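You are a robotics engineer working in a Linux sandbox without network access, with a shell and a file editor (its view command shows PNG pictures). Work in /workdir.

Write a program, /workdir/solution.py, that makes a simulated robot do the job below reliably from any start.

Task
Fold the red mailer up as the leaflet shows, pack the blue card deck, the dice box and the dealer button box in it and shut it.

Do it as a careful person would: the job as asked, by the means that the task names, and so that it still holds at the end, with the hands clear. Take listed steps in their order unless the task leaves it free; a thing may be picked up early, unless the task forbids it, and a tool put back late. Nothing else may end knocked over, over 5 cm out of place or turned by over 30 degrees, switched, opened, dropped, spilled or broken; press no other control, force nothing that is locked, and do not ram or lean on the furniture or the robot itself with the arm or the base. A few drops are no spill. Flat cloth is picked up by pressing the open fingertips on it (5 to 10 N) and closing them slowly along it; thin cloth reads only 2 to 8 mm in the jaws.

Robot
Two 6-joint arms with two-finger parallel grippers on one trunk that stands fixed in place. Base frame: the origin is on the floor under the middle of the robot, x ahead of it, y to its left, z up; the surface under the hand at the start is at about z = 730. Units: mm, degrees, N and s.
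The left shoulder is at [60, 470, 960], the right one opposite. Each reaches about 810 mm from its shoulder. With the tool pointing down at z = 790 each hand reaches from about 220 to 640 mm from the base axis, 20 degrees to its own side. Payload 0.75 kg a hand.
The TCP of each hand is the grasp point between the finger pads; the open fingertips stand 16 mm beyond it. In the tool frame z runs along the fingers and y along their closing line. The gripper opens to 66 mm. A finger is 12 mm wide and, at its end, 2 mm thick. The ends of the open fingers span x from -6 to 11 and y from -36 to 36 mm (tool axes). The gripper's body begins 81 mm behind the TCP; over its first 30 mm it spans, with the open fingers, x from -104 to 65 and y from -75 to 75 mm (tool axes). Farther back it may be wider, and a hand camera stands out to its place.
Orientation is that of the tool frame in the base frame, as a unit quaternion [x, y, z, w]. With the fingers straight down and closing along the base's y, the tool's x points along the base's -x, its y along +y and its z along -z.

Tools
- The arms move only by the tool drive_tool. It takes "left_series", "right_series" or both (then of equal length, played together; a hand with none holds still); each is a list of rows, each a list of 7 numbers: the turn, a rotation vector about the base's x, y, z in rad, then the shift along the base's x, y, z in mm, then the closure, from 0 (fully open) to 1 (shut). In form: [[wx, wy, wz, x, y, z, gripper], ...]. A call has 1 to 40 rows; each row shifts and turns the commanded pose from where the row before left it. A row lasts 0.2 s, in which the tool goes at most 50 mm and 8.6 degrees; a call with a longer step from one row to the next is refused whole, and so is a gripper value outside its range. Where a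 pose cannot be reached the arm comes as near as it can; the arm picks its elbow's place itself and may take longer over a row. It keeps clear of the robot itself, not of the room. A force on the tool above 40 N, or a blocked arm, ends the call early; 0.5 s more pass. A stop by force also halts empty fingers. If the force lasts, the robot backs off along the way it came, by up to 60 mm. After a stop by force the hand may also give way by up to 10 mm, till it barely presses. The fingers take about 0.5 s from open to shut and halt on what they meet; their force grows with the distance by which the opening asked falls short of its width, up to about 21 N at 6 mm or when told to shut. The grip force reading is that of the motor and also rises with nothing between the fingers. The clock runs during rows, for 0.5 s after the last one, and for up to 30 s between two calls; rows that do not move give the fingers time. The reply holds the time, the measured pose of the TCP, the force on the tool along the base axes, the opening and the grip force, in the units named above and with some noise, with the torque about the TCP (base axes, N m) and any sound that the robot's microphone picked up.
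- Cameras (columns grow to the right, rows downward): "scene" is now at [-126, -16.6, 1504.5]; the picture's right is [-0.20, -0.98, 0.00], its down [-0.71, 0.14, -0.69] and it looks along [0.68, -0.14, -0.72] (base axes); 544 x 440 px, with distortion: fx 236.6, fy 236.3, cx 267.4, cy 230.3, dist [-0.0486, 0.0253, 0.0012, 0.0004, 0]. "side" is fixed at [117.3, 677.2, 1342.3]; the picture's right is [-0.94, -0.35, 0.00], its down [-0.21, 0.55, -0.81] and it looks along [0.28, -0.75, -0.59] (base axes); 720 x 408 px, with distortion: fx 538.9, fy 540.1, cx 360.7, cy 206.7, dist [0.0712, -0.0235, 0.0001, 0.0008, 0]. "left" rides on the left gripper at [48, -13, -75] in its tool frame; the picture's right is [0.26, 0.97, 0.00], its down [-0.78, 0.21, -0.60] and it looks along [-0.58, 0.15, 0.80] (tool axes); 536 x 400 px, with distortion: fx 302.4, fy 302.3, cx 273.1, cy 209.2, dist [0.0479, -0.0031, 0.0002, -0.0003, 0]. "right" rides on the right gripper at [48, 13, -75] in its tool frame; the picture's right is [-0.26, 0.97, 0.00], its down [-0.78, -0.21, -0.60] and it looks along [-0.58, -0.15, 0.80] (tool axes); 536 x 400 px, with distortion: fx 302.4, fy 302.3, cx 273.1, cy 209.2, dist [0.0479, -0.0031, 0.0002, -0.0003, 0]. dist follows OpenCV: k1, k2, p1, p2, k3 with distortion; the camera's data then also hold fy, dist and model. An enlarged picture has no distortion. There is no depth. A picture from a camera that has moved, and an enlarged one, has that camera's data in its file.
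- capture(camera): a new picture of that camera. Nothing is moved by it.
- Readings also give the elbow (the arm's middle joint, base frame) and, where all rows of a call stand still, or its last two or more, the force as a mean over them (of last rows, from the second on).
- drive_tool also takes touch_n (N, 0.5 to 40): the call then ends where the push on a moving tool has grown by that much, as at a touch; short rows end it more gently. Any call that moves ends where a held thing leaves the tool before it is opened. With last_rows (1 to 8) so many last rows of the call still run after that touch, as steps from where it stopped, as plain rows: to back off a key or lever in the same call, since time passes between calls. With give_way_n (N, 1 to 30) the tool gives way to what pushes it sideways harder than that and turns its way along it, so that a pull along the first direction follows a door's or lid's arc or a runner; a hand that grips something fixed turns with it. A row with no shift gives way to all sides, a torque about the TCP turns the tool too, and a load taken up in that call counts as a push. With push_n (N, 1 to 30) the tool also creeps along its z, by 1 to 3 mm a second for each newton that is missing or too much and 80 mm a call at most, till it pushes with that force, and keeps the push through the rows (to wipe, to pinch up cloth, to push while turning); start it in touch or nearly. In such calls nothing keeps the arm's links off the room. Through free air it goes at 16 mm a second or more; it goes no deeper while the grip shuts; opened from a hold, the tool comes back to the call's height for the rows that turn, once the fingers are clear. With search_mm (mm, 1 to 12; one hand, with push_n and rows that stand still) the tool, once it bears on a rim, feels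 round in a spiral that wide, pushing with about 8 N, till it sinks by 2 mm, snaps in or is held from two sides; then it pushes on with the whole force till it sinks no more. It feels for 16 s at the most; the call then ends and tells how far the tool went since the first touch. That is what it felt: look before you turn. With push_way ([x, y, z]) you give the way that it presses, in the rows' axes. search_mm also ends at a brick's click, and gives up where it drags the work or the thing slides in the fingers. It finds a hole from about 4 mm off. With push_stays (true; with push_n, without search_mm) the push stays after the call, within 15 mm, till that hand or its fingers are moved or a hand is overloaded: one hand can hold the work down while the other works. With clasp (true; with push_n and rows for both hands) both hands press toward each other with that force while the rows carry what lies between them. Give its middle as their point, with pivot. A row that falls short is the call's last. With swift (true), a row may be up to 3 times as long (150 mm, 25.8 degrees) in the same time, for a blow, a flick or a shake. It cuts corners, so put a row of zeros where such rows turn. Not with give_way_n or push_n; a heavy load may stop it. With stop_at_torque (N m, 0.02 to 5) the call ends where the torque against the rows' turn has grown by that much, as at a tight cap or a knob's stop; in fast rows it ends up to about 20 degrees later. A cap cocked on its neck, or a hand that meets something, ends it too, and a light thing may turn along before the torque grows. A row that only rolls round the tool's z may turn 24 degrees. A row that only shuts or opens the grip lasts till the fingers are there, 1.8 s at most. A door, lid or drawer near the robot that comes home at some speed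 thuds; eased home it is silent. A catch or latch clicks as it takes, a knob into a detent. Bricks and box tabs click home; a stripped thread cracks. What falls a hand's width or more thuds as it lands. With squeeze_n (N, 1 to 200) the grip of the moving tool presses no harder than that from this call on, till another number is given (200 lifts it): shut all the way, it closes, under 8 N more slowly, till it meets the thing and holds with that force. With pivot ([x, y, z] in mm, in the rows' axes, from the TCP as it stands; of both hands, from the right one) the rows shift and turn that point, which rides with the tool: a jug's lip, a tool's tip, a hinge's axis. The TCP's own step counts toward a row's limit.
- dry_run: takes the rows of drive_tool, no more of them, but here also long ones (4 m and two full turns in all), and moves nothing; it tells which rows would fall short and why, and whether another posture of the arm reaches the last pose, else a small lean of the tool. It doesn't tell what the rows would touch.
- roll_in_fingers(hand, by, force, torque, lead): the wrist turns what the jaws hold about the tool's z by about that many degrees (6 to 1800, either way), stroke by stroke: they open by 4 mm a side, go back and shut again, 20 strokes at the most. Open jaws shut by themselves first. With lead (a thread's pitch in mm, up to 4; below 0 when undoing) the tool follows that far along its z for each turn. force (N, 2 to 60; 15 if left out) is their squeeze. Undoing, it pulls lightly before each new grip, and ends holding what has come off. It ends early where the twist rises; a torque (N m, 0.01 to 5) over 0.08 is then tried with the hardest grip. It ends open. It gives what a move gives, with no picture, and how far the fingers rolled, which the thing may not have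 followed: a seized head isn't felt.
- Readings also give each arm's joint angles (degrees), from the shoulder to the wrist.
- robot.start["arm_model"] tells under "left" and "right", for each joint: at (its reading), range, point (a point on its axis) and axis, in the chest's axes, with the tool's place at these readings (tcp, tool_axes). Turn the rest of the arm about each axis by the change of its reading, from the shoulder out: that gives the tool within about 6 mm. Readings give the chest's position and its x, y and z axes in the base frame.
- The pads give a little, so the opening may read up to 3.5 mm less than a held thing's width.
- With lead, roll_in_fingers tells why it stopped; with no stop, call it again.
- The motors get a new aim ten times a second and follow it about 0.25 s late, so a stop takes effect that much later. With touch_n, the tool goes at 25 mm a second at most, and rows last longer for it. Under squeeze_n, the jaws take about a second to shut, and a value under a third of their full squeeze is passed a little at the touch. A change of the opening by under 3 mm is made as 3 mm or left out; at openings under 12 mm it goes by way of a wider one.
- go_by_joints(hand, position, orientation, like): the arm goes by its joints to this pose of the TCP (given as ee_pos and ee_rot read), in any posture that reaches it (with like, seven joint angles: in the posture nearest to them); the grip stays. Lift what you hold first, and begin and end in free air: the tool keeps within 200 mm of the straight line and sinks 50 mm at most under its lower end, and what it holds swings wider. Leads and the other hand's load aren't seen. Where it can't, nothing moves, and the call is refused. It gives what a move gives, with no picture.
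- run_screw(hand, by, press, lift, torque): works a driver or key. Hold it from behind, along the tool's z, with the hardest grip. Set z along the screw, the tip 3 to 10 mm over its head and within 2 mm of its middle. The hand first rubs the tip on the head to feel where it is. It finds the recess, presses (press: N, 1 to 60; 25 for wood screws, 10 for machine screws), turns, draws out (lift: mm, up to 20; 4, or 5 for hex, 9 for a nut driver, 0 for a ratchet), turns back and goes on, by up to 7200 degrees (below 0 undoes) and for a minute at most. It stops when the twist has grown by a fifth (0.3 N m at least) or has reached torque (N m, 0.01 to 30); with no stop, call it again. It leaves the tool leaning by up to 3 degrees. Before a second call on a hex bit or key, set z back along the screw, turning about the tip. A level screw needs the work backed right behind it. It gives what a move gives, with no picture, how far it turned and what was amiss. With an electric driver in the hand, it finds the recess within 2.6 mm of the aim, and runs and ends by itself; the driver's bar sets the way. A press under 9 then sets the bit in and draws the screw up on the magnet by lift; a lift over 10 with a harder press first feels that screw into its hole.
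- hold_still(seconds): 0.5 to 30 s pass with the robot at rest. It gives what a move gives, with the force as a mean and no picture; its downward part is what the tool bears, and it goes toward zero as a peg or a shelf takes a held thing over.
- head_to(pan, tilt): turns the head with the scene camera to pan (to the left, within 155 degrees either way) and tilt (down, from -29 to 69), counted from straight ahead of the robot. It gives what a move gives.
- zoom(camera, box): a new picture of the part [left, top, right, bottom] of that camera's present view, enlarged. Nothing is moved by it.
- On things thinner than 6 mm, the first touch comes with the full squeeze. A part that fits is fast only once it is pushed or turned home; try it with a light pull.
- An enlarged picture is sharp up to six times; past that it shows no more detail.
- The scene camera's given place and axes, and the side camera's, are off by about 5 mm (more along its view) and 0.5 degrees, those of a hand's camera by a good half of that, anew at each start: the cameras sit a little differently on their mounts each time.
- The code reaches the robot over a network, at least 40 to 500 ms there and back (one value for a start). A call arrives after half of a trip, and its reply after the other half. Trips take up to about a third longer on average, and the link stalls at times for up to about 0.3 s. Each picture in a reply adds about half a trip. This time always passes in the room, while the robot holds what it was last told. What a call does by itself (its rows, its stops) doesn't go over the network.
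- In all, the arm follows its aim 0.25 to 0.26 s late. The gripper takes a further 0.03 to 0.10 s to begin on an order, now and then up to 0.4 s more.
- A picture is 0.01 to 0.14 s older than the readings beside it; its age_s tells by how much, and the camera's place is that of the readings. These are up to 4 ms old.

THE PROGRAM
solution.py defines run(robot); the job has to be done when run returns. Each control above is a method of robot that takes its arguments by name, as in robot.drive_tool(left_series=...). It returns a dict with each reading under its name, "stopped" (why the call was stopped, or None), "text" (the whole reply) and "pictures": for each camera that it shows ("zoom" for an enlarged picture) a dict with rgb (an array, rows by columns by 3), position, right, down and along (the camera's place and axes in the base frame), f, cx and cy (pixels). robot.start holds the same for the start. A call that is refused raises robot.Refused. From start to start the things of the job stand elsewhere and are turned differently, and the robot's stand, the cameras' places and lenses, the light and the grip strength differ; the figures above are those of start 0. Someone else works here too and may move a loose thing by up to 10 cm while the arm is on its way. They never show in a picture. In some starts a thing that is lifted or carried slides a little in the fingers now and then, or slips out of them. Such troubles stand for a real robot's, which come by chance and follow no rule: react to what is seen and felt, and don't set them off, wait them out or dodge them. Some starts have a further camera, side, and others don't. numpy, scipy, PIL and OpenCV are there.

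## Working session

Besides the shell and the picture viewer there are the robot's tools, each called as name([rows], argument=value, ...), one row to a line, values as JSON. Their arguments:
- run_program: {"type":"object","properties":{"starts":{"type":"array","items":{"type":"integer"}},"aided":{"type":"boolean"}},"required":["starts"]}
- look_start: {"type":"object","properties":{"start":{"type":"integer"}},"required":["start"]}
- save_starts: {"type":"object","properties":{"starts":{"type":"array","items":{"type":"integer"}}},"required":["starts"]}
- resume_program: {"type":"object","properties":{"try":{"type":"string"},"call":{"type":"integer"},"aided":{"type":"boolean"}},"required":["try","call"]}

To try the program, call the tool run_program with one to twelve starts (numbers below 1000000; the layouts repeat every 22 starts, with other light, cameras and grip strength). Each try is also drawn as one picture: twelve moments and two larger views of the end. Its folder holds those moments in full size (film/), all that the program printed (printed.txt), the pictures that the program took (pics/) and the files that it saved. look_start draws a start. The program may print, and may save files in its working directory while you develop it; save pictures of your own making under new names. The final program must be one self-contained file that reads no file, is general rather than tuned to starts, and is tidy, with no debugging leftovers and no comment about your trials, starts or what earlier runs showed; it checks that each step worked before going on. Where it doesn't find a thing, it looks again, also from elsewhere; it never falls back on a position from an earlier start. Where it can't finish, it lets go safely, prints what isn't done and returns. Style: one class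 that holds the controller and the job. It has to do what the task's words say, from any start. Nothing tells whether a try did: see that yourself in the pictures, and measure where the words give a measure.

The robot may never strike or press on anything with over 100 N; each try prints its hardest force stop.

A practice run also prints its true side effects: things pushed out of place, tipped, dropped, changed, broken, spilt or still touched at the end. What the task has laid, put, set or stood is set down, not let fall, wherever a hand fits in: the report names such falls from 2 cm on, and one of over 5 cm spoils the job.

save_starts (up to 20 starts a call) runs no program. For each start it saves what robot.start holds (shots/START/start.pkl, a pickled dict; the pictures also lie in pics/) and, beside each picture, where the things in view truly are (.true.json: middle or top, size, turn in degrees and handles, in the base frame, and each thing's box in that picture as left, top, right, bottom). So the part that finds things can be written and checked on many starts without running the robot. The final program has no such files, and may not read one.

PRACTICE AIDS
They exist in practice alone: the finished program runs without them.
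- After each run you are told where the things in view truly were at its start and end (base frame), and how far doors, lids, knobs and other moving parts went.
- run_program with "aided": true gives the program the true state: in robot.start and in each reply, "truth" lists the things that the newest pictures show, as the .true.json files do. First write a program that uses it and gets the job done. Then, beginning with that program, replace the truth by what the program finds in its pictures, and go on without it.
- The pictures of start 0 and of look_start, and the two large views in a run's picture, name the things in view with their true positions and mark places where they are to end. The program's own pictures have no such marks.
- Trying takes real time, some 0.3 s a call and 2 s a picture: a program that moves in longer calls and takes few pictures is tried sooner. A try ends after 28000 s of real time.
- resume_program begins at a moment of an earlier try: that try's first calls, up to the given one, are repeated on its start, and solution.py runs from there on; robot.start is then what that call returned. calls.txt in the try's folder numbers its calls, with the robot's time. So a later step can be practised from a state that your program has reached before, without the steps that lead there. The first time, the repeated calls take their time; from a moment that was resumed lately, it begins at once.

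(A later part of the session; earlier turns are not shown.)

```bash
cd /workdir && cat src/d_job.py src/e_fold.py
```

```text
    # ---- Handling the things

    def grasp_pose(self, name, place, height, grip, short=0):
        """The waypoint with the fingertips round a thing at `place` (x, y, bearing), `height` over the table.

        The fingers lean away from the robot where its reach or the leaflet call for that."""
        bearing = wrap(place[2], 90 if THINGS[name][0] == THINGS[name][1] else 180)
        R = rot_z(np.radians(bearing)) @ frame(lean(self.slant, 0), (0, 1, 0))
        back = rot_z(np.radians(bearing))[:, 0] * short
        return np.array([*place[:2], TABLE + height]) - back - R[:, 2] * TIP, R, grip, 0

    def holds(self, hand, name):
        return abs(self.width(hand) - THINGS[name][1] + 1.5) < 5

    def pick(self, name, hand):
        """Takes a thing from the table across its width, looking at it on the way down; tells if it is held."""
        wide = max(0, 1 - (THINGS[name][1] + 22) / OPENING)

        def over(height, grip=wide, short=0):
            return self.grasp_pose(name, self.things[name], height, grip, short)

        for height, span, tolerance in ((105, 30, 5), (42, 14, 2)):
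            self.goto({hand: [over(height, short=height * np.radians(self.slant + 14))]}, tolerance)
            x, y, bearing = self.things[name]
            score, place = match_thing(self.capture(hand), name, np.array([x, y, TABLE + THINGS[name][2]]),
                                       span, 1, bearing + np.arange(-9, 10, 1.5))
            if score < LIKENESS[name]:
                return False
            self.things[name] = place
        self.goto({hand: [over(27)]}, 1.5, speed=8)
        self.exits[hand] = [over(4, 0), over(4, 0), over(45, 0)]
        self.move({hand: [over(4)]}, speed=6)
        if self.miss(hand)[2] > 6:
            return False
        self.move({hand: [over(4, 1)]}, rest=3)
        self.move({hand: [over(20, 1)]}, speed=8)
        return self.holds(hand, name)

    def in_the_way(self, name):
        x, y = self.things[name][:2]
        return not (x > 505 and (y > 360 or y < -310))

    def clear_table(self):
        """Sets the things down out of the way of the folding."""
        for name in THINGS:
            self.find_thing(name)
        for name in filter(self.in_the_way, THINGS):
            x, y, _ = self.things[name]
            hand = 'left' if y > 0 else 'right'
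            self.slant = np.interp(np.hypot(x - 60, abs(y) - 470), [430, 520], [0, 16])
            if self.pick(name, hand):
                others = [place[:2] for other, place in self.things.items() if other != name]
                slots = [np.array([540, SIDE[hand] * y, 0]) for y in range(400 if hand == 'left' else 345, 580, 20)]
                slot = max(slots, key=lambda slot: min(100, *(np.linalg.norm(slot[:2] - other) for other in others)))
                self.goto({hand: [self.grasp_pose(name, place, 36, 1) for place in (self.things[name], slot)]}, 6, speed=20)
                self.exits[hand] = [self.grasp_pose(name, slot, height, 0) for height in (4, 4, 4, 45)]
                self.move({hand: [self.grasp_pose(name, slot, 4, 1)]}, speed=6, rest=1)
            self.release(hand)
            return False
        return True

    # ---- Moving the mailer

    def slide_track(self, goal, count):
        """Poses that lead the blank to the goal and keep its far edge off the leaflet."""
        def extent(heading):
            return (EDGE_AT @ rot_z(np.radians(heading))[0]).max()
        track = np.linspace(self.state[:3], goal, count)
        limit = np.maximum(FAR_LIMIT, self.state[0] + extent(self.state[2]) - 3 * np.arange(count))
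        track[:, 0] = np.minimum(track[:, 0], limit - [extent(heading) for heading in track[:, 2]])
        return track

    def press_ways(self, track):
        """For each hand, the way of a spot on the blank that it can follow all along the track; None if there is none."""
        inland = cv2.erode(AREAS.max(0), np.ones((41, 41), 'u1'))
        spots = np.array([(u, v, 0) for u in range(-100, 300, 20) for v in range(-210, 211, 20)
                          if inland[v + 320, u + 320] and not (abs(u) < 70 and 75 < abs(v) < 108)])
        ways = np.array([spots @ rot_z(np.radians(a)).T + [x, y, TABLE] for x, y, a in track])
        fits = [(ways[..., 0] > 243).all(0) & (np.linalg.norm(ways[..., :2] - [60, 470 * s], axis=2) < 590).all(0)
                for s in SIDE.values()]
        apart = (ways[:, :, None, 1] - ways[:, None, :, 1]).min(0)
        cost = np.linalg.norm((spots[:, None] + spots) / 2 - [60, 0, 0], axis=2) + 2 * np.abs(apart - 200)
        cost[~(fits[0][:, None] & fits[1] & (apart > 145))] = np.inf
        if cost.min() < np.inf:
            return {h: ways[:, k] for h, k in zip(SIDE, np.unravel_index(cost.argmin(), cost.shape))}

    def slide(self, ways):
        """Both hands press on the flat blank with their shut fingertips and lead it along their ways."""
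        def press(hand, k, height, force=0, pull=0):
            way, s = ways[hand], SIDE[hand]
            R = frame(lean(np.interp(np.linalg.norm(way[k, :2] - [60, 470 * s]), [420, 590], [8, 18]), -85 * s), (0, 1, 0))
            ahead = way[min(k + 1, len(way) - 1)] - way[max(k - 1, 0)]
            return way[k] + UP * height - R[:, 2] * TIP, R, 1, pull * ahead / (np.linalg.norm(ahead) + 0.5) - force * UP

        unmoved = self.hover({h: [press(h, 0, 80), press(h, 0, 15)] for h in SIDE})
        if unmoved:
            self.move({h: [press(h, 0, 4), press(h, 0, 3, 15)] for h in SIDE}, speed=5)
            self.move({h: [press(h, k, 3, 15, 5) for k in range(1, len(ways[h]))] for h in SIDE}, speed=50, rest=1)
        self.release(*SIDE)
        return unmoved

    def is_at(self, goal, within=14, turned=4.5):
        off = np.abs(goal - self.state[:3])
        return off[:2].max() < within and off[2] < turned

    def turn_blank(self):
        """Turns the blank so that its front wall faces the right hand and its lid the left."""
        self.look()
        if self.is_at(CROSSWISE):
            return True
        off = CROSSWISE - self.state[:3]
        off += np.clip(off * 0.6, -5, 5)
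        for farthest, most in ((250, 60), (250, 40), (120, 40), (120, 20), (120, 0), (50, 0)):
            step = np.r_[off[:2] * min(1, farthest / np.linalg.norm(off[:2])), np.clip(off[2], -most, most)]
            track = self.slide_track(self.state[:3] + step, int((np.linalg.norm(step[:2]) + 2.5 * abs(step[2])) / 8) + 3)
            ways = self.press_ways(track)
            if ways:
                if self.slide(ways):
                    self.state[:3] += (track[-1] - self.state[:3]) * 0.85
                return False
        raise RuntimeError('the blank lies out of reach')

    def carry_box(self, goal):
        """Leads the mailer to the goal by its front wall."""
        def wall(angle, height, grip):
            return self.on('front', {'front': angle}, (-59 - height, -25, 0), (1, 0, 0), (0, 0, -1), grip)

        if self.hover({'right': [wall(85, 105, 0.3)]}):
            angle = max(self.angle('front'), 68)
            self.goto({'right': [wall(angle, 85, 0.3)]})
            self.move({'right': [wall(angle, 42, 0.3)]}, speed=12)
            self.move({'right': [wall(angle, 42, 1)]}, rest=3)
            start, path = self.state[:3].copy(), []
            for t in np.linspace(0, 1, 9)[1:]:
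                self.state[:3] = start + (goal - start) * t
                path.append(wall(angle + (90 - angle) * t, 42, 1))
            self.exits['right'] = [wall(88, 42, 0.4)] * 3 + [wall(88, 100, 0.4)]
            self.move({'right': path}, speed=10, spin=4, rest=1)
            self.expect({'front': 86})
        self.release('right')

    def square_up(self):
        """Turns the mailer back so that its front wall faces the robot."""
        self.look()
        if self.is_at(SQUARE, 12, 5):
            return True
        self.carry_box(SQUARE)
        return False

    # ---- Folding the walls

    def hold_floor(self, hand, u, v, fingers, closing):
        """Pins the floor to the table with the shut fingertips."""
        def over(height, force=0):
            return self.at((u, v, height), fingers, closing, force=force)

        if not self.hover({hand: [over(115)]}):
            raise InterruptedError
        self.goto({hand: [over(15)]})
        self.exits[hand] = [over(4), over(115)]
        self.move({hand: [over(4), over(3, 24)]}, speed=5)

    def gap(self, panel, edge):
        """The room between the table and a panel's edge."""
        return self.spot(panel, (*edge, -CARD / 2))[2]

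    def lift_edge(self, hand, panel, edge, bends, push):
        """Raises a flat flap by friction, with the pad of the outer finger pressed on its cut edge, till it is creased."""
        edge = np.array([*edge, 0.0])
        out = np.sign(edge) * (np.abs(edge) == np.abs(edge).max())
        fingers, closing = -UP - out * np.tan(np.radians(5)), np.abs(out) * [1, -1, 0]

        def pad(place, force=0, T=np.eye(3)):
            return self.at(place, T @ fingers, T @ closing, 0, out @ closing, force)

        flat = self.spot(panel, edge) * [1, 1, 0] + UP / 2
        self.goto({hand: [pad(flat + 7 * out + 90 * UP), pad(flat + 7 * out + 35 * UP)]}, 5, spin=8)
        self.goto({hand: [pad(flat + 7 * out + 8 * UP)]}, 1.2)
        self.move({hand: [pad(flat + 6 * out), pad(flat + 6 * out, 8), pad(flat, 8), pad(flat - out, -push * out - 8 * UP)]},
                  speed=2.5, rest=1)
        path = []
        for part in np.linspace(0, 1, 9)[1:]:
            R, p = fold(self.angles({crease: angle * part for crease, angle in bends.items()}))[panel]
            T = turn(turn_of(R) * 0.55)
            path.append(pad(R @ (edge - out - UP) + p, -push * R @ out, T))
        self.move({hand: path}, speed=2.5, rest=1)
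        loose = R @ (edge + 4 * out) + p
        clear = flat + 9 * out + loose[2] * UP
        self.move({hand: [pad(loose, 0, T), pad(clear, 0, T), pad(clear + 8 * out + 25 * UP)]}, speed=7)
        self.expect({crease: max(0, 0.45 * angle - 5) for crease, angle in bends.items()})

    def crease_flap(self, hand, panel, edge, bends, push):
        """Lifts a flap's edge till a finger fits under it."""
        for attempt in range(4):
            if self.gap(panel, edge) > 7:
                return
            self.lift_edge(hand, panel, edge, bends, push + attempt)
            self.retire(hand)
            self.look({panel: (0, 30)})
        raise InterruptedError

    def end_finger(self, hand, place, tilt, grip=0, force=0):
        """The waypoint for the lower finger at the front wall (the right hand) or at the back wall (the left)."""
        return self.at(place, lean(tilt, 90 + 90 * SIDE[hand]), (1, 0, 0), grip, SIDE[hand], force)

    def sweep(self, hand, strokes, speed):
        """Pushes a panel over, stroke by stroke, making up for what the arm lags, while the other hand braces.

        A stroke lists (panel, angles, point on its underside, tilt, closure, force)."""
        lead, holder = 0.0, OTHER[hand]
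        for stroke in strokes:
            path = []
            for panel, angles, point, tilt, grip, force in stroke:
                R, p = fold(self.angles(angles))[panel]
                place, normal = R @ (*point, -CARD / 2) + p, R[:, 2]
                path.append(self.end_finger(hand, place + lead * normal, tilt, grip, force * normal))
            brace = -0.7 * path[-1][3] * [1, 1, 0] - 24 * UP
            self.move({hand: path, holder: [(*self.aim[holder], None, brace)]}, speed=speed, rest=1)
            lead = np.clip(lead + 0.7 * (place - self.tip(hand, SIDE[hand])) @ normal, -15, 25)

    def fold_front(self):
        """Folds the front wall far over, so that it springs back to upright."""
        self.look({'front': (0, 110), 'left front ear': (-50, 10), 'right front ear': (-50, 10)})
        if self.angle('front') > 75:
            return True
        if self.angle('front') < 4 and not self.is_at(CROSSWISE, 25, 9):
            self.turn_blank()
            return False
        self.hold_floor('left', 4, -28, lean(38, 175), (0, 1, 0))
        self.crease_flap('right', 'front', (-126.4, 30), {'front': 36}, 9)

        def key(angle, force=4.8):
            tilt = np.interp(angle, [35, 55, 95, 150], [52, 50, 40, 28])
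            return 'front', {'front': angle}, (-114, 42), tilt, np.interp(angle, [55, 95], [0, 0.5]), force

        def place(angle, out=0, up=0):
            _, angles, point, tilt, grip, _ = key(angle)
            return self.end_finger('right', self.spot('front', (*point, -CARD / 2), angles) + [-out, 0, up], tilt, grip)

        start = self.angle('front')
        under = max(start / 2, start - 25)
        self.move({'right': [place(under, 35, 70), place(under, 32, 30)]})
        self.goto({'right': [place(under, 27, 1)]}, 2)
        self.move({'right': [place(under)]}, speed=5)
        self.sweep('right', [[key(angle)] for angle in (20, 35, 55, 75, 95, 115, 135, 150, 160) if angle > start], 6)
        self.move({'right': [place(130), place(105), place(70), place(70, 35, 70)],
                   'left': [(*self.aim['left'], None, 24)]}, speed=10)
        self.release(*SIDE)
        self.expect({'front': 84, 'left front ear': -20, 'right front ear': -20})
        return False

    def raise_lid(self):
        """Scoops up the tuck flap and carries lid and back wall up with it."""
        self.crease_flap('left', 'tuck', (303, 0), {'lid': 6, 'tuck': 45}, 14)
        low = self.gap('tuck', (303, 0)) / 2

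        def key(angle):
            return 'tuck', {'back': angle, 'lid': min(angle, 11), 'tuck': 18}, (275, 0), min(60, 54 + angle / 2), 0, 1.3

        start = self.angle('back')
        edge = self.spot('tuck', (303, 0, 0))[0]
        self.move({'left': [self.end_finger('left', (edge + 20, 0, low + up), 50) for up in (80, 30)]})
        self.goto({'left': [self.end_finger('left', (edge + 14, 0, low + 1), 52)]}, 2)
        self.move({'left': [self.end_finger('left', (edge - 18, 0, low - 1), 52)]}, speed=6)
        self.sweep('left', [[key(angle) for angle in stroke if angle > start - 5]
                            for stroke in ((2, 6, 12, 25), (40, 55, 70, 85))], 15)
        down = [self.spot('tuck', (275, 0, 0), {'back': back, 'lid': lid, 'tuck': 16})
                for back, lid in ((70, 8), (55, 4), (40, 0), (28, 0))]
        self.move({'left': [self.end_finger('left', place, 60) for place in down + [(320, 0, 110)]]}, speed=20)
        self.expect({'back': 40, 'lid': 0, 'tuck': 12})

    def push_back_wall(self):
        """Pushes the raised back wall far over with the shut fingertips."""
        def key(angle):
            out = np.interp(angle, [38, 60, 75, 90, 110], [90, 60, 30, 0, -8])
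            tilt = np.interp(angle, [38, 60, 75, 90, 110, 128, 150], [80, 78, 72, 62, 52, 45, 38])
            force = 264 / (68 + out) * (1 + (angle > 130))
            return 'lid' if out > 0 else 'back', {'back': angle, 'lid': 0}, (127 + out, 0), tilt, 1, force

        def place(angle, out=0):
            panel, angles, point, tilt, _, _ = key(angle)
            return self.end_finger('left', self.spot(panel, (*point, -CARD / 2), angles) + [out, 0, 0], tilt, 1)

        start = self.angle('back')
        self.move({'left': [place(start, 110), place(start, 32)]})
        strokes = [[key(angle) for angle in stroke if angle > start] for stroke in ((38, 60, 75), (90, 110), (128,), (140,), (150,))]
        self.sweep('left', strokes, 8)
        self.move({'left': [place(130), place(105), place(85), place(75, 75), place(70, 150)],
                   'right': [(*self.aim['right'], None, 24)]}, speed=10)
        self.expect({'back': 72, 'lid': -14, 'tuck': 8, 'left back ear': -10, 'right back ear': -10})

    def fold_back(self):
        """Folds the back wall, with the lid on it, far over, so that it springs back to nearly upright."""
        self.look({'back': (0, 100), 'lid': (-30, 20), 'front': (55, 100)})
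        if self.angle('back') > 60:
            return True
        if not self.is_at(CROSSWISE, 25, 9):
            self.carry_box(CROSSWISE)
            return False
        self.hold_floor('right', -24, 0, -UP, (0, -1, 0))
        self.exits['right'].insert(0, self.at((-24, 0, 3), lean(8, 0), (0, -1, 0), force=20))
        self.move({'right': [self.at((-24, 0, 3), lean(40, 0), (0, -1, 0), force=24)]}, spin=4)
        self.expect({'front': 55})
        if self.angle('back') < 25:
            self.raise_lid()
            self.look({'back': (0, 60), 'lid': (-15, 15)})
        if self.angle('back') >= 25:
            self.push_back_wall()
        self.release(*SIDE)
        self.expect({'front': 74})
        return False

    def push_ear(self, hand, wall):
        """Sweeps an ear far over into the box with the shut fingertips, low down so that its wall doesn't give."""
        s, end, ear = SIDE[hand], 1 if wall == 'back' else -1, f'{hand} {wall} ear'
        keys = np.transpose([(0, 46, -90, 0), (50, 42, -88, 0), (90, 24, -85, 25), (120, 17, -40, 55), (160, 25, -25, 75)]
                            if wall == 'back' else [(-25, 20, -90, 0), (10, 42, -90, 0), (35, 42, -90, 0),
                                                    (70, 32, -95, 30), (110, 26, -125, 70), (160, 27, -152, 90)])
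        start, upright = self.angle(ear), max(self.angle(wall), 78)

        def finger(angle, place=None):
            tilt, toward, roll = (np.interp(angle, keys[0], column) for column in keys[1:])
            slope = np.interp(angle, [min(start, 29), 30, 90, 160], [self.angle(wall), upright, upright, 70])
            if place is None:
                place = self.spot(ear, (end * 81, s * 138, 0), {wall: slope, ear: angle})
            return self.at(place, lean(tilt, toward * s), rot_z(s * np.radians(roll))[:, 1])

        corner = self.spot(ear, (end * 109, s * 151, 0))
        p, R, _, _ = finger(start - 6, (corner[0] + end * 28, s * 138, 24))
        self.goto({hand: [self.at((-10, s * 190, 110), lean(25, -90 * s), (0, 1, 0)), (p - 60 * R[:, 2], R, 1, 0)]}, 8)
        self.goto({hand: [(p, R, 1, 0)]}, 5)
        self.move({hand: [finger(angle) for angle in np.linspace(start - 6, 162, 10)]}, speed=9, rest=1)
        p, R = self.aim[hand]
        p = p + self.point((-end * 10, 0, 0)) - self.point((0, 0, 0))
        self.move({hand: [(p - 15 * R[:, 2], R, 1, 0), (p + 90 * UP, R, 1, 0)]}, speed=15)
        self.expect({ear: 85})

    def pin_floor(self, hand):
        self.hold_floor(hand, 0, 34 * SIDE[hand], lean(24, -90 * SIDE[hand]), (-SIDE[hand], 0, 0))

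    def fold_ears(self):
        self.look({'front': (55, 95), **{f'{hand} {wall} ear': (-45, 110) for hand in SIDE for wall in ('front', 'back')}})
        for hand in SIDE:
            walls = [wall for wall in ('front', 'back') if self.angle(f'{hand} {wall} ear') < 74]
            if walls and not self.is_at(SQUARE, 18, 8):
                self.carry_box(SQUARE)
            elif walls:
                self.pin_floor(OTHER[hand])
                for wall in walls:
                    self.push_ear(hand, wall)
                self.release(hand, OTHER[hand])
            if walls:
                return False
        return True
```

```bash
cd /workdir && cat src/f_walls.py src/z_end.py src/dev_tail.py; cat rs.sh lg.py
```

```text
    # ---- Rolling the side walls in

    def side_finger(self, hand, v, w, tilt, grip=0, outer=False, force=0, back=0):
        """The waypoint for the inner or the outer fingertip at this hand's side wall; the tool leans out by `tilt`."""
        s = SIDE[hand]
        roll = rot_x(-s * np.radians(tilt))
        return self.at((-11, s * v, w), roll @ lean(back, 0), roll[:, 1], grip, s if outer else -s, force)

    def side_angles(self, hand, outer, knee):
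        top = np.interp(knee, [0, 35, 70, 120, 150, 180], [0, 10, 35, 70, 95, 90])
        return {hand + ' outer': outer, hand + ' top': top, hand + ' inner': knee - top}

    def on_flap(self, hand, outer, knee, out):
        """v and w of the point under the inner wall that lies `out` from its crease."""
        s = SIDE[hand]
        _, v, w = self.spot(hand + ' inner', (0, s * (173 + out), -2.5), self.side_angles(hand, outer, knee))
        return s * v, w

    def knee(self, hand):
        return self.angle(hand + ' top') + self.angle(hand + ' inner')

    def nudge_front(self):
        """Pushes the front wall upright, so that its ears lie low enough for the side wall to roll over them."""
        def finger(u, w):
            return self.at((u, -50, w), lean(8, 90), (0, 1, 0))

        self.move({'right': [finger(-125, 115), finger(-118, 45), finger(-90, 45)]})
        self.move({'right': [finger(-62, 45)]}, speed=6, rest=1)
        self.move({'right': [finger(-85, 55), finger(-85, 115)]})
        self.expect({'front': 85})

    def raise_side(self, hand):
        """Scoops a side flap up to the upright, which creases it to stand at about half of that."""
        s, panel = SIDE[hand], hand + ' inner'
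        self.crease_flap(hand, panel, (0, s * 240), {hand + ' top': 17, panel: 31}, 12)
        _, edge, low = self.spot(panel, (0, s * 240, -CARD / 2)) * [1, s, 0.5]

        def scoop(v, w, tilt):
            return self.side_finger(hand, v, w, tilt, outer=True)

        self.move({hand: [scoop(edge + 20, low + 75, 30), scoop(edge + 19, low + 32, 50)]})
        self.goto({hand: [scoop(edge + 14, low + 1, 52)]}, 2)
        self.move({hand: [scoop(edge - 20, low, 52)]}, speed=6)
        arc = ((5, 18), (20, 25), (40, 25), (60, 25), (80, 28), (90, 35), (70, 25), (45, 18))
        self.move({hand: [scoop(*self.on_flap(hand, *bend, 45), 58) for bend in arc]}, speed=14)
        self.move({hand: [scoop(225, 85, 60), scoop(260, 80, 62)]}, speed=20)
        self.expect(self.side_angles(hand, 45, 15))

    def hold_lid(self):
        """The left hand pinches lid and wing, stands the back wall upright and presses the mailer down."""
        def lid(back, bend, v, grip, force=0):
            return self.on('lid', {'back': back, 'lid': bend}, (182, v, 0), (0, -1, 0), (0, 0, -1), grip, force=force)

        back, bend = self.angle('back'), self.angle('lid')
        self.goto({'left': [lid(back, bend, 230, 0), lid(back, bend, 175, 0)]}, 4, spin=8)
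        self.move({'left': [lid(back, bend, 72, 0)]}, speed=15)
        self.move({'left': [lid(back, bend, 72, 1)]}, rest=3)
        self.exits['left'] = [lid(91, -9, 72, 1)] + [lid(91, -9, 72, 0.3)] * 3 + [lid(91, -9, 200, 0.3)]
        self.move({'left': [lid(*np.add((back, bend), np.subtract((92, -9), (back, bend)) * t), 72, 1)
                            for t in (0.35, 0.7, 1)] + [lid(92, -9, 72, 1, 18)]}, speed=8, rest=1)
        self.expect({'back': 90, 'lid': -10})

    def hold_right_wall(self):
        def wall(v, w, grip, force=0):
            return self.side_finger('right', v, w, 0, grip, force=force, back=16)

        if not self.hover({'right': [wall(80, 110, 0.55)]}):
            raise InterruptedError
        self.move({'right': [wall(80, 22, 0.55)]}, speed=12)
        self.exits['right'] = [wall(95, 22, 1)] + [wall(80, 22, 0.55)] * 3 + [wall(80, 100, 0.55)]
        self.move({'right': [wall(95, 22, 1)] * 4 + [wall(95, 21, 1, 16)]}, rest=1)

    def bend_knee(self, hand):
        """The inner finger rolls the inner wall down into the box while the outer finger backs the outer wall."""
        def roll(knee, out, tilt, back=16, firm=False):
            v, w = self.on_flap(hand, 90, knee, out)
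            grip = max(0, 1 - (100.5 - v) / np.cos(np.radians(tilt)) / OPENING)
            force = np.array([0, -2 * SIDE[hand], -130 / (out + 5) * np.sin(np.radians(knee))]) * firm
            return self.side_finger(hand, v, w, tilt, grip, force=force, back=back)

        self.exits[hand] = [self.side_finger(hand, 80, 130, 10, 0.3, back=10)]
        self.move({hand: [self.side_finger(hand, 225, 100, 62)]}, speed=20)
        self.move({hand: [self.side_finger(hand, *self.on_flap(hand, *key), 61)
                          for key in ((40, 15, 32), (55, 20, 29), (72, 25, 27), (90, 30, 25))]}, speed=12)
        self.move({hand: [roll(45, 27, 54, 0), roll(60, 29, 47, 1), roll(75, 32, 38, 3), roll(90, 35, 28, 7),
                          roll(105, 39, 19, 12), roll(118, 42, 11)]}, speed=4)
        self.move({hand: [roll(100, 42, 11), roll(90, 30, 11), roll(90, 18, 11)]}, speed=4)
        self.move({hand: [roll(*key, firm=True) for key in ((105, 19, 10), (120, 21, 8), (135, 24, 4), (150, 27, 0))]},
                  speed=3)

    def latch_side(self, hand):
        """Pinches the doubled wall shut, then strokes it down till its tabs click into the floor, and presses it home."""
        def inner(v, w, grip, force=0, tilt=-2):
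            return self.side_finger(hand, v, w, tilt, grip, force=force, back=16)

        self.move({hand: [inner(74, 44, 0.6, tilt=0), inner(62, 30, 0.4), inner(60, 10, 0.38)]}, speed=6, rest=1)
        self.exits[hand] = [inner(78, 24, 0.55)] * 3 + [inner(78, 95, 0.55)]
        for _ in range(3):
            self.move({hand: [inner(94, 11, 1)]}, rest=4)
            if self.width(hand) < 11:
                break
            self.move({hand: [inner(78, 10, 0.62)]}, rest=1)
        for squeeze in (12, 15, 17):
            if self.clicks:
                break
            self.move({hand: [inner(85, 12, 0.7), inner(85, 36, 0.7)]}, speed=6, rest=1, squeeze_n=200)
            self.move({hand: [inner(94, 36, 1)]}, rest=5, squeeze_n=16)
            self.move({hand: [inner(94, w, 1, 1.7 * squeeze) for w in (33, 22)]}, speed=1.5, squeeze_n=squeeze)
        self.move({hand: [inner(94, 24, 1), inner(83, 24, 0.65)]}, rest=1, squeeze_n=200)
        self.move({hand: [inner(83, 88, 0.65, tilt=0)]}, speed=12)
        self.exits[hand] = [inner(92.5, 95, 1, tilt=0)]
        self.goto({hand: [inner(92.5, 88, 1, tilt=0)]}, 1.5)
        self.move({hand: [inner(92.5, 73, 1, tilt=0), inner(92.5, 72, 1, 22, tilt=0)]}, speed=4, rest=2)
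        self.expect({hand + ' outer': 90, hand + ' top': 87, hand + ' inner': 93, 'front': 90,
                     hand + ' front ear': 90, hand + ' back ear': 90})

    def roll_side(self, hand):
        """Rolls a side wall over its two ears and locks it in the floor."""
        self.look({hand + ' outer': (0, 95), hand + ' inner': (0, 110)})
        if self.clicks and self.angle(hand + ' outer') > 80 and self.knee(hand) > 165:
            self.clicks = 0
            return True
        if not self.is_at(SQUARE, 18, 8):
            self.carry_box(SQUARE)
            return False
        self.clicks = 0
        if hand == 'right':
            self.pin_floor('left')
            self.nudge_front()
        else:
            self.hold_right_wall()
        if self.angle(hand + ' outer') < 25:
            self.raise_side(hand)
        if hand == 'right':
            self.release('left')
            self.look({'back': (45, 95)})
            self.hold_lid()
        self.look({hand + ' outer': (0, 95)})
        if self.angle(hand + ' outer') >= 25:
            self.bend_knee(hand)
            self.latch_side(hand)
        self.release(hand)
        self.release(OTHER[hand])
        return False

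    # ---- Packing

    def seen_in_box(self, view, name, berth, span):
        """The thing's place in the mailer's axes, if the view shows it near this berth."""
        middle = self.point(np.add(berth, UP * THINGS[name][2]))
        angles = [self.state[2] + quarter + off for quarter in range(0, 360, 90) for off in range(-15, 16, 5)]
        score, place = match_thing(view, name, middle, span, 1.5, angles)
        return self.local([*place[:2], middle[2]]) if score > LIKENESS[name] - 0.1 else None

    def pack(self, name):
        """Sets a thing down in the mailer, clear of where the wings and the tuck flap go."""
        self.look()
        if self.seen_in_box(self.mailer_view(), name, BERTHS[name], 30) is not None:
            return True
        if not self.is_at(SQUARE, 20, 8):
            self.carry_box(SQUARE)
            return False
        hand = 'left' if self.find_thing(name)[1] > 0 else 'right'
        s, (_, v, rest), self.slant = SIDE[hand], BERTHS[name], 21

        def carry(u, v, w, grip=1, force=0):
            return self.at((u, v, w), lean(self.slant, 0), (0, 1, 0), grip, force=force)

        if self.pick(name, hand):
            self.move({hand: [carry(40, s * 250, 25), carry(-8, s * 195, 30)]}, speed=20)
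            self.look()
            self.exits[hand] = [carry(-8, s * 195, 4)] + [carry(-8, s * 195, 4, 0)] * 3 + [carry(-8, s * 195, 60, 0)]
            if self.holds(hand, name):
                self.goto({hand: [carry(-10, s * 190, 95), carry(-4, v, 95)]}, 2, speed=20)
                grip = max(0, 1 - (THINGS[name][1] + 10) / OPENING)
                self.exits[hand] = [carry(0, v, rest + 4, grip)] * 3 + [carry(-2, v, rest + 35, grip), carry(-6, v, 105, grip),
                                                                        carry(-20, s * 200, 130, grip)]
                self.goto({hand: [carry(0, v, rest + 25)]}, 1.5, speed=10)
                self.move({hand: [carry(0, v, rest + 4), carry(0, v, rest + 3, 1, 3)]}, speed=5, rest=1)
        self.release(hand)
        return False

    # ---- Shutting the lid

    def hold_front(self, hand):
        """Pinches the front wall and presses the mailer down."""
        s = SIDE[hand]

        def wall(w, grip, force=0, u=-59, v=0):
            return self.at((u, v, w), lean(22, -90 * s), (-s, 0, 0), grip, force=force)

        if not self.hover({hand: [wall(115, 0.55, u=-70, v=200 * s), wall(105, 0.55)]}):
            raise InterruptedError
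        self.move({hand: [wall(42, 0.55)]}, speed=12)
        self.exits[hand] = [wall(42, 1)] + [wall(42, 0.55)] * 3 + [wall(100, 0.55), wall(115, 0.55, u=-70, v=200 * s)]
        self.move({hand: [wall(42, 1)] * 4 + [wall(41, 1, 20)]}, rest=1)

    def fold_tuck(self):
        """The right hand pinches the tuck flap from the side and rolls it far over."""
        start, bend = self.angle('tuck'), self.angle('lid')

        def tuck(angle, v, grip):
            return self.on('tuck', {'lid': bend, 'tuck': angle}, (281.5, -v, 0), (0, 1, 0), (0, 0, -1), grip)

        self.goto({'right': [tuck(start, 200, 0.2), tuck(start, 110, 0.2)]}, 4, spin=8)
        self.move({'right': [tuck(start, 61, 0.2)]}, speed=15)
        self.move({'right': [tuck(start, 61, 1)]}, rest=3)
        self.exits['right'] = [tuck(62, 61, 0.5)] * 3 + [tuck(62, 200, 0.5)]
        self.move({'right': [tuck(angle, 61, 1) for angle in (*np.linspace(start, 120, 7), 120, 100, 80, 62)]}, speed=8)
        self.release('right')
        self.expect({'tuck': 61})

    def fold_wing(self, hand):
        """Pushes a wing round with one finger and pinches it flat on the lid."""
        s, bend = SIDE[hand], self.angle('lid')

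        def finger(v, off, grip=0, along=55, front=True, give=0):
            return self.on('lid', {'lid': bend + give}, (127 + along, s * v, off), (0, -s, 0), (0, 0, -s), grip, -s * front)

        path = []
        for angle in (0, 20, 40, 60, 80, 100, 120, 140, 155):
            v, off, _ = rot_z(np.radians(angle)) @ (np.interp(angle, [0, 90, 155], [43, 38, 30]), -2.5, 0)
            path.append(finger(87 + v, off, along=np.interp(angle, [0, 100], [46, 55]),
                               give=np.interp(angle, [0, 20, 60, 100, 150], [0, 7, 5, 0, -6])))
        self.goto({hand: [finger(210, -22, along=50), finger(130, -20, along=46)]}, 4, spin=8)
        self.move({hand: path}, speed=8)
        self.exits[hand] = [finger(63, 2, front=False)] * 4 + [finger(200, 2, front=False)]
        self.move({hand: [finger(63, 2, 1)]}, rest=4)
        self.release(hand)
        self.expect({hand + ' wing': 93})

    def fold_flaps(self):
        """Folds the tuck flap and both wings of the lid in."""
        self.look({'lid': (-30, 20), 'tuck': (0, 90), 'left wing': (0, 110), 'right wing': (0, 110)})
        tuck, right, left = self.angle('tuck') < 48, self.angle('right wing') < 80, self.angle('left wing') < 80
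        if not (tuck or right or left):
            return True
        if not self.is_at(SQUARE, 20, 8):
            self.carry_box(SQUARE)
        elif tuck or right:
            self.hold_front('left')
            if tuck:
                self.fold_tuck()
                self.look({'lid': (-30, 20)})
            if right:
                self.fold_wing('right')
            self.release('left')
        else:
            self.hold_front('right')
            self.fold_wing('left')
            self.release('right')
        return False

    def shut_lid(self):
        """The left hand rolls the lid down by its wing while the right bends the tuck flap in, then presses the lid shut."""
        self.look({'lid': (-30, 95)})
        if self.angle('lid') > 86:
            return True
        if not self.is_at(SQUARE, 20, 8) and self.angle('lid') < 5:
            self.carry_box(SQUARE)
            return False
        start = self.angle('lid')

        def lid(angle, grip=1, force=0, v=58, off=2):
            return self.on('lid', {'lid': angle}, (199, v, off), (-0.47, -1, 0), (0, 0, 1), grip, force=force)

        def tuck(lid_angle, angle, out=38, off=0, force=0):
            R, p = fold(self.angles({'lid': lid_angle, 'tuck': angle}))['tuck']
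            return self.at(R @ (241.5 + out, 26, -2.5 - off) + p, lean(38, 0), (0, 1, 0), force=R[:, 2] * force)

        def top(angle, off=0, force=0):
            return self.at(self.spot('lid', (225, 0, -2.5 - off), {'lid': angle}), lean(8, 60), (0, 1, 0), force=force)

        if start < 5:
            self.hold_front('right')
        self.move({'left': [lid(start, 0, v=240), lid(start, 0, v=130)]}, spin=8)
        self.move({'left': [lid(start, 0)]}, speed=8)
        self.exits['left'] = [lid(start, 0)] * 3 + [lid(start, 0, v=200)]
        self.move({'left': [lid(start)] * 5 + [lid(start + 3, force=6)]})
        self.release('right')
        self.expect({'left wing': 172})
        self.exits['left'] = [lid(50, 0.6)] * 3 + [lid(50, 0.6, v=200)]
        self.move({'left': [lid(angle, force=12) for angle in np.linspace(start + 3, 50, 6)]}, speed=7, spin=4)
        self.expect({'lid': 49})
        self.look({'tuck': (40, 100)})
        bent_in = self.angle('tuck')
        self.goto({'right': [self.at((-135, -30, 135), lean(35, 0), (0, 1, 0)), tuck(50, bent_in, off=18)]}, 2.5)
        self.move({'right': [tuck(50, angle, force=angle / 22) for angle in np.linspace(bent_in, 118, 6)]}, speed=6, rest=1)
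        keys = ((56, 118), (62, 117), (67, 112))
        self.move({'left': [lid(angle, force=12) for angle, _ in keys], 'right': [tuck(*key, force=5) for key in keys]},
                  speed=3, rest=1)
        self.exits['left'] = [lid(67)] + [lid(67, 0.75, off=3)] * 3 + [lid(67, 0.75, v=170, off=0)]
        self.move({'right': [tuck(67, 112, 30, 25), tuck(67, 112, -30, 30), top(67, 25)]}, speed=10)
        self.move({'right': [top(67, 0, 2)]}, speed=5)
        self.release('left')
        self.exits['right'] = [top(90), top(90, 60)]
        self.move({'right': [top(angle, 0, force) for angle, force in ((74, 4), (81, 5), (87, 5), (90, 8), (90, 15))]},
                  speed=4, rest=2)
        self.release('right')
        self.expect({'lid': 90, 'tuck': 90, 'left wing': 95, 'right wing': 95})
        return False

    # ---- The job

    def plan(self):
        """The steps. Each looks at how things stand, tells if it is done, and if not, makes one attempt."""
        return [('finding the mailer', self.calibrate),
                ('clearing the table', self.clear_table),
                ('turning the blank', self.turn_blank),
                ('the front wall', self.fold_front),
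                ('the back wall', self.fold_back),
                ('turning the mailer back', self.square_up),
                ('the ears', self.fold_ears),
                *((f'the {hand} wall', partial(self.roll_side, hand)) for hand in ('right', 'left')),
                *((f'packing the {name}', partial(self.pack, name)) for name in THINGS),
                ('the wings and the tuck flap', self.fold_flaps),
                ('shutting the lid', self.shut_lid)]

    def let_go(self):
        for hand in sorted(SIDE, key=lambda hand: hand in self.exits):
            for _ in range(3):
                try:
                    self.release(hand)
                    break
                except InterruptedError:
                    continue

    def persist(self, step):
        for _ in range(10):
            try:
                if step():
                    return
            except InterruptedError:
                self.let_go()
        raise RuntimeError('no attempt worked')

    def work(self):
        plan = self.plan()
        for k, (_, step) in enumerate(plan):
            try:
                self.persist(step)
            except RuntimeError as trouble:
                self.let_go()
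                print(f'Stopped: {trouble}. Not done: ' + ', '.join(name for name, _ in plan[k:]) + '.')
                return
        print('The mailer is folded, packed and shut.')


def run(robot):
    Packer(robot).work()


# ======== development only
import pickle, time, sys, traceback
np.set_printoptions(precision=1, suppress=True, linewidth=220)
SHORT = [''.join(w[0].upper() for w in c.split()) if ' ' in c else {'front':'F','back':'B','lid':'LID','tuck':'TK'}[c] for c in CREASES]
def truth_state(T):
    x = np.full(19, np.nan)
    for t in T or []:
        if t['name'] == 'red mailer': x[:3] = *t['centre'][:2], wrap(t['yaw'] + 90)
        elif 'now' in t and t['name'].startswith('red mailer'):
            n = t['name'][11:].replace('tuck flap', 'tuck').replace(' lid wing', ' wing').replace(' wall top', ' top').replace(' wall', '')
            x[3 + CREASES.index(n)] = t['now']
    return x
class Spy:
    def __init__(s, robot, job):
        s.r, s.job, s.start, s.Refused, s.calls, s.truth, s.pics = robot, job, robot.start, robot.Refused, 0, robot.start.get('truth'), 0
    def call(s, name, **k):
        s.calls += 1
        try: r = getattr(s.r, name)(**k)
        except s.Refused as e:
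            s.job.say('  !! refused', name, str(e)[:200]); raise
        s.truth = r.get('truth', s.truth)
        if name == 'drive_tool':
            extra = [l for l in r['text'].split('\n') if l.strip() and not l.startswith(('clock', 'left_', 'right_', 'chest', 'head pan', 'stops so far')) and 'joints allow' not in l]
            if extra: s.job.say('  !!', s.calls, sys._getframe(4).f_code.co_name, sys._getframe(4).f_lineno, str(extra)[:260])
        return r
    def drive_tool(s, **k): return s.call('drive_tool', **k)
    def capture(s, **k): return s.call('capture', **k)
    def zoom(s, **k): return s.call('zoom', **k)
    def head_to(s, **k): return s.call('head_to', **k)
    def hold_still(s, **k): return s.call('hold_still', **k)
class Dev(Packer):
    def __init__(s, robot):
        s.log, s.t0 = [], time.time()
        super().__init__(Spy(robot, s))
    def say(s, *a): print(*a, file=open('say.txt', 'a'))
    def snapshot(s): return pickle.dumps({k: v for k, v in s.__dict__.items() if k not in ('robot', 'now', 'log', 't0')})
    def view(s, camera, picture):
        s.log.append(('view', s.robot.calls, camera, dict(picture, rgb=cv2.imencode('.png', picture['rgb'][..., ::-1])[1]), s.snapshot(), {k: v for k, v in s.now.items() if k not in ('pictures', 'truth', 'arm_model')}, s.robot.truth))
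        return super().view(camera, picture)
    def move(s, paths, *a, **k):
        ok = super().move(paths, *a, **k); x = truth_state(s.robot.truth)
        f = sys._getframe(1); f = [g for g in (f, f.f_back, f.f_back.f_back) if g.f_code.co_name not in ('goto', 'hover')][0]
        s.log.append(('move', s.robot.calls, f.f_code.co_name, f.f_lineno, s.now['clock'], x, s.state.copy(), {h: (s.tip(h), s.miss(h) @ rot_z(np.radians(s.state[2])), np.array(s.now[h + '_wrist_force']), s.width(h), np.degrees(s.joints(h)), h in paths) for h in SIDE}))
        return ok
    def show(s, tag):
        x = truth_state(s.robot.truth); d = s.state - x
        s.say(f'{s.robot.calls:4d} t{s.now["clock"]:.0f} {tag}', s.state[:3], 'err', d[:3], ' '.join(f'{n}={a:.0f}' + (f'({e:+.0f})' if abs(e) > 2.5 else '') for n, a, e in zip(SHORT, s.state[3:], d[3:]) if abs(a) > 1 or abs(e) > 2.5))
    def settle(s, *a):
        r = super().settle(*a); s.shares = getattr(s, 'shares', []) + [round(float(r[1]), 2)]; return r
    def look(s, *a, **k):
        s.shares = []
        try: return super().look(*a, **k)
        finally: s.show(f'look {sys._getframe(1).f_code.co_name} {s.shares}')
    def sighting(s, v):
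        r = super().sighting(v)
        if not r: s.say('no sighting', v['camera'], s.robot.calls)
        return r
    def solve_errors(s, sightings):
        r = super().solve_errors(sightings)
        for c, e in s.errors.items(): s.say(c, *((np.degrees(e[:12]), e[12:18], np.degrees(e[18:])) if c in SIDE else (e[:3], np.degrees(e[3:]))))
        s.say('blank', r, s.state[:3], 'true', truth_state(s.robot.truth)[:3])
        return r
    def find_thing(s, name):
        r = super().find_thing(name); t = [t for t in s.robot.truth or [] if t['name'] == name]
        s.say(s.robot.calls, 'found', name, r, t and (t[0]['centre'], t[0]['yaw'], t[0]['tilt'])); return r
    def work(s):
        plan = s.plan(); first = 0
        if RESUME:
            first, s.robot.calls, blob = RESUME; s.__dict__.update(pickle.loads(blob))
        try:
            for k, (name, step) in list(enumerate(plan))[first:LAST]:
                s.log.append(('stage', s.robot.calls, k, s.snapshot(), s.now['clock'])); s.say(f'== {k} {name} call {s.robot.calls} real {time.time() - s.t0:.0f}')
                s.persist(step)
            s.log.append(('stage', s.robot.calls, k + 1, s.snapshot(), s.now['clock'])); s.say(f'== END call {s.robot.calls} real {time.time() - s.t0:.0f}')
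        except Exception:
            s.say('FAILED', traceback.format_exc()[-500:]); print('FAILED', k, traceback.format_exc().split('\n')[-2])
        pickle.dump(s.log, open('log.pkl', 'wb'))
def run(robot):
    Dev(robot).work()
#!/bin/bash
# rs.sh RUN [FIRSTCALL] : short report
awk -v f=${2:-0} '{n=$1; if($1=="!!")n=$2; if(n+0>=f || $1=="==" || $1=="FAILED" || /Error/) print}' runs/$1/say.txt | grep -v -e '^left \[' -e '^right \[' -e '^scene \[' -e found -e 'look hover' -e '^blank' -e '^  File' | sed -e 's/ look / /' -e 's/\[ */[/g' -e 's/  */ /g' -e 's/approached as far as the arm can//' | cut -c1-200
"""lg.py RUN FIRST LAST [creases]"""
from off import *
a,b=int(sys.argv[2]),int(sys.argv[3]); want=sys.argv[4].split(',') if len(sys.argv)>4 else None
I=lambda v:','.join(f'{x:.0f}' for x in v); last=None; box=None
for l in load(sys.argv[1]):
    if l[0]!='move': continue
    x=l[5]; last=x.copy() if last is None else last
    if a<=l[1]<=b:
        o=f'{l[1]} {l[2]}'
        if np.isfinite(x[0]) and (box is None or np.abs(x[:3]-box).max()>1.5): o+=f' box {I(x[:3])}'; box=x[:3]
        o+=' '+' '.join(f'{n}={v:.0f}' for n,v,w in zip(SHORT,x[3:],last[3:]) if np.isfinite(v) and ((n in want) if want else not abs(v-w)<2))
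        for h,(tip,miss,F,w,q,moved) in l[7].items():
            if moved: o+=f' | {h[0]} {I(tip)} m {I(miss)} F {I(F@rot_z(np.radians(l[6][2])))} w{w:.0f}'
        print(o)
    last=np.where(np.isfinite(x),x,last)
```

```bash
cd /workdir && ls runs/052_start3 runs/052_start3/film | head -40; cat runs/052_start3/printed.txt | head -30; ./rs.sh 052_start3 440; python lg.py 052_start3 471 501 F,B,LID,TK,LW,RW | cut -c1-200
```

```text
runs/052_start3:
calls.txt
film
film.png
log.pkl
pics
printed.txt
say.txt
solution.py

runs/052_start3/film:
00_0s.png
01_38s.png
02_82s.png
03_139s.png
04_196s.png
05_275s.png
06_384s.png
07_536s.png
08_705s.png
09_869s.png
10_1025s.png
11_1148s.png
== 0 finding the mailer call 0 real 0
== 1 clearing the table call 37 real 56
== 2 turning the blank call 74 real 106
== 3 the front wall call 110 real 160
== 4 the back wall call 175 real 239
== 5 turning the mailer back call 221 real 320
== 6 the ears call 232 real 332
== 7 the right wall call 267 real 396
== 8 the left wall call 324 real 489
== 9 packing the blue card deck call 364 real 566
== 10 packing the dice box call 384 real 586
== 11 packing the dealer button box call 407 real 606
== 12 the wings and the tuck flap call 437 real 632
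 450 t996 fold_flaps [0.89] [361.2 -2.3 2.1] err [4.2 -5.3 0.1] F=90 B=89 LID=-6 TK=58 LFE=90 LBE=90 LO=90 LT=87(-7) LI=93(+8) RFE=90 RBE=90 RO=90 RT=87(+3) RI=93
 458 t1029 fold_flaps [0.81] [361.7 -2.2 2. ] err [4.7 -5.2 -0. ] F=90 B=90 LID=-9 TK=58 LFE=90 LBE=90 LO=90 LT=87(-7) LI=93(+7) RFE=90 RBE=90 RW=93 RO=90 RT=88(+4) RI=95
 470 t1072 fold_flaps [0.82] [361.6 -1.4 2. ] err [4.6 -4.4 0. ] F=90 B=91 LID=-11 TK=57 LFE=90 LBE=90 LW=93 LO=90 LT=89(-4) LI=97(+11) RFE=90 RBE=90 RW=92 RO=90 RT=90(+6) RI=97
== 13 shutting the lid call 470 real 716
 471 t1072 shut_lid [0.79] [361.7 -1.4 2. ] err [4.7 -4.4 0. ] F=90 B=90 LID=-11 TK=57 LFE=90 LBE=90 LW=93 LO=90 LT=95 LI=103(+17) RFE=90 RBE=90 RW=93 RO=90 RT=94(+11) RI=101(+6)
 487 t1107 shut_lid [0.0, 0.0, 0.67, 0.63] [364.2 -2.4 2.4] err [5.2 -5.4 0.4] F=90 B=92 LID=48(-6) TK=70(+14) LFE=90 LBE=90 LW=172 LO=90 LT=92 LI=101(+15) RFE=90 RBE=90 RW=91 RO=90 RT=94 RI=101
 501 t1147 shut_lid [0.52, 0.61] [375.1 3.4 5.8] err [4.1 -5.6 -0.2] F=92 B=91 LID=91 TK=90 LFE=90 LBE=90 LW=95(-8) LO=90 LT=91 LI=100(+14) RFE=90 RBE=90 RW=95(+3) RO=90 RT=94(+11) RI=101(+5)
== END call 501 real 777
472 hold_front box 357,3,2 F=90 LID=-10 LW=92 RW=92 | r -59,3,103 m -0,3,-2 F -5,-7,1 w30
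474 hold_front F=90 B=90 | r -56,-2,44 m 3,-2,1 F 0,1,3 w30
475 hold_front box 359,3,2 F=90 B=90 | r -56,-2,42 m 3,-2,1 F -3,-5,23 w2
476 shut_lid F=90 B=90 LW=92 | l 69,131,139 m -1,1,-1 F -8,4,3 w66
477 shut_lid F=90 LID=-11 TK=56 LW=133 | l 71,60,141 m 1,2,1 F -7,5,2 w66
478 shut_lid F=90 LID=-8 TK=56 LW=172 | l 70,59,141 m 4,1,0 F 9,-4,1 w6
479 release B=90 LID=-8 TK=56 LW=172 | r -68,-202,115 m 2,-2,0 F 7,6,-3 w30
480 retire F=90 B=90 LID=-8 TK=56 LW=172 RW=92 | r -75,-398,183 m 1,-2,-1 F -0,2,-5 w30
481 shut_lid F=90 B=91 LID=54 TK=56 LW=172 RW=92 | l -2,59,107 m -3,1,-7 F 4,-4,10 w7
488 shut_lid F=90 B=91 LID=55 TK=56 LW=172 RW=92 | r -72,22,139 m 3,-4,1 F -3,-11,0 w0
489 shut_lid F=90 B=91 LID=55 TK=56 LW=172 RW=92 | r -78,29,137 m -2,3,-1 F -2,-12,-0 w0
490 shut_lid F=90 B=91 LID=55 TK=56 LW=172 RW=92 | r -73,26,138 m 2,-0,-0 F 3,13,-3 w0
491 shut_lid box 366,7,4 F=90 B=91 LID=56 TK=100 LW=172 RW=92 | r -43,26,106 m -1,0,2 F -8,-9,3 w0
492 shut_lid box 371,9,5 F=90 B=91 LID=72 TK=88 LW=172 RW=92 | l -5,65,86 m 6,7,-7 F 2,3,13 w7 | r -51,27,78 m 1,1,5 F -2,2,4 w0
493 shut_lid F=90 B=91 LID=72 TK=57 LW=172 RW=92 | r -23,-2,132 m 1,-2,2 F -8,-11,-0 w0
494 shut_lid F=90 LID=72 TK=57 LW=172 RW=92 | r -36,-1,107 m -2,-1,-1 F 0,1,3 w0
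495 release F=90 LID=71 TK=57 LW=123 RW=92 | l -9,173,94 m 1,3,-1 F 2,-3,-8 w17
496 retire F=90 B=91 LID=71 TK=57 LW=123 RW=92 | l -47,404,184 m 3,2,-1 F 8,-0,-0 w17
497 shut_lid F=91 LID=87 TK=34 LW=148 RW=92 | r -43,-1,72 m -2,-1,3 F -2,-5,20 w0
498 release F=91 LID=55 TK=45 LW=104 RW=92 | r -45,-1,130 m -2,-1,0 F 1,-1,-5 w0
499 retire LW=103 RW=92 | r -81,-395,186 m -1,-0,2 F 7,1,1 w0
```

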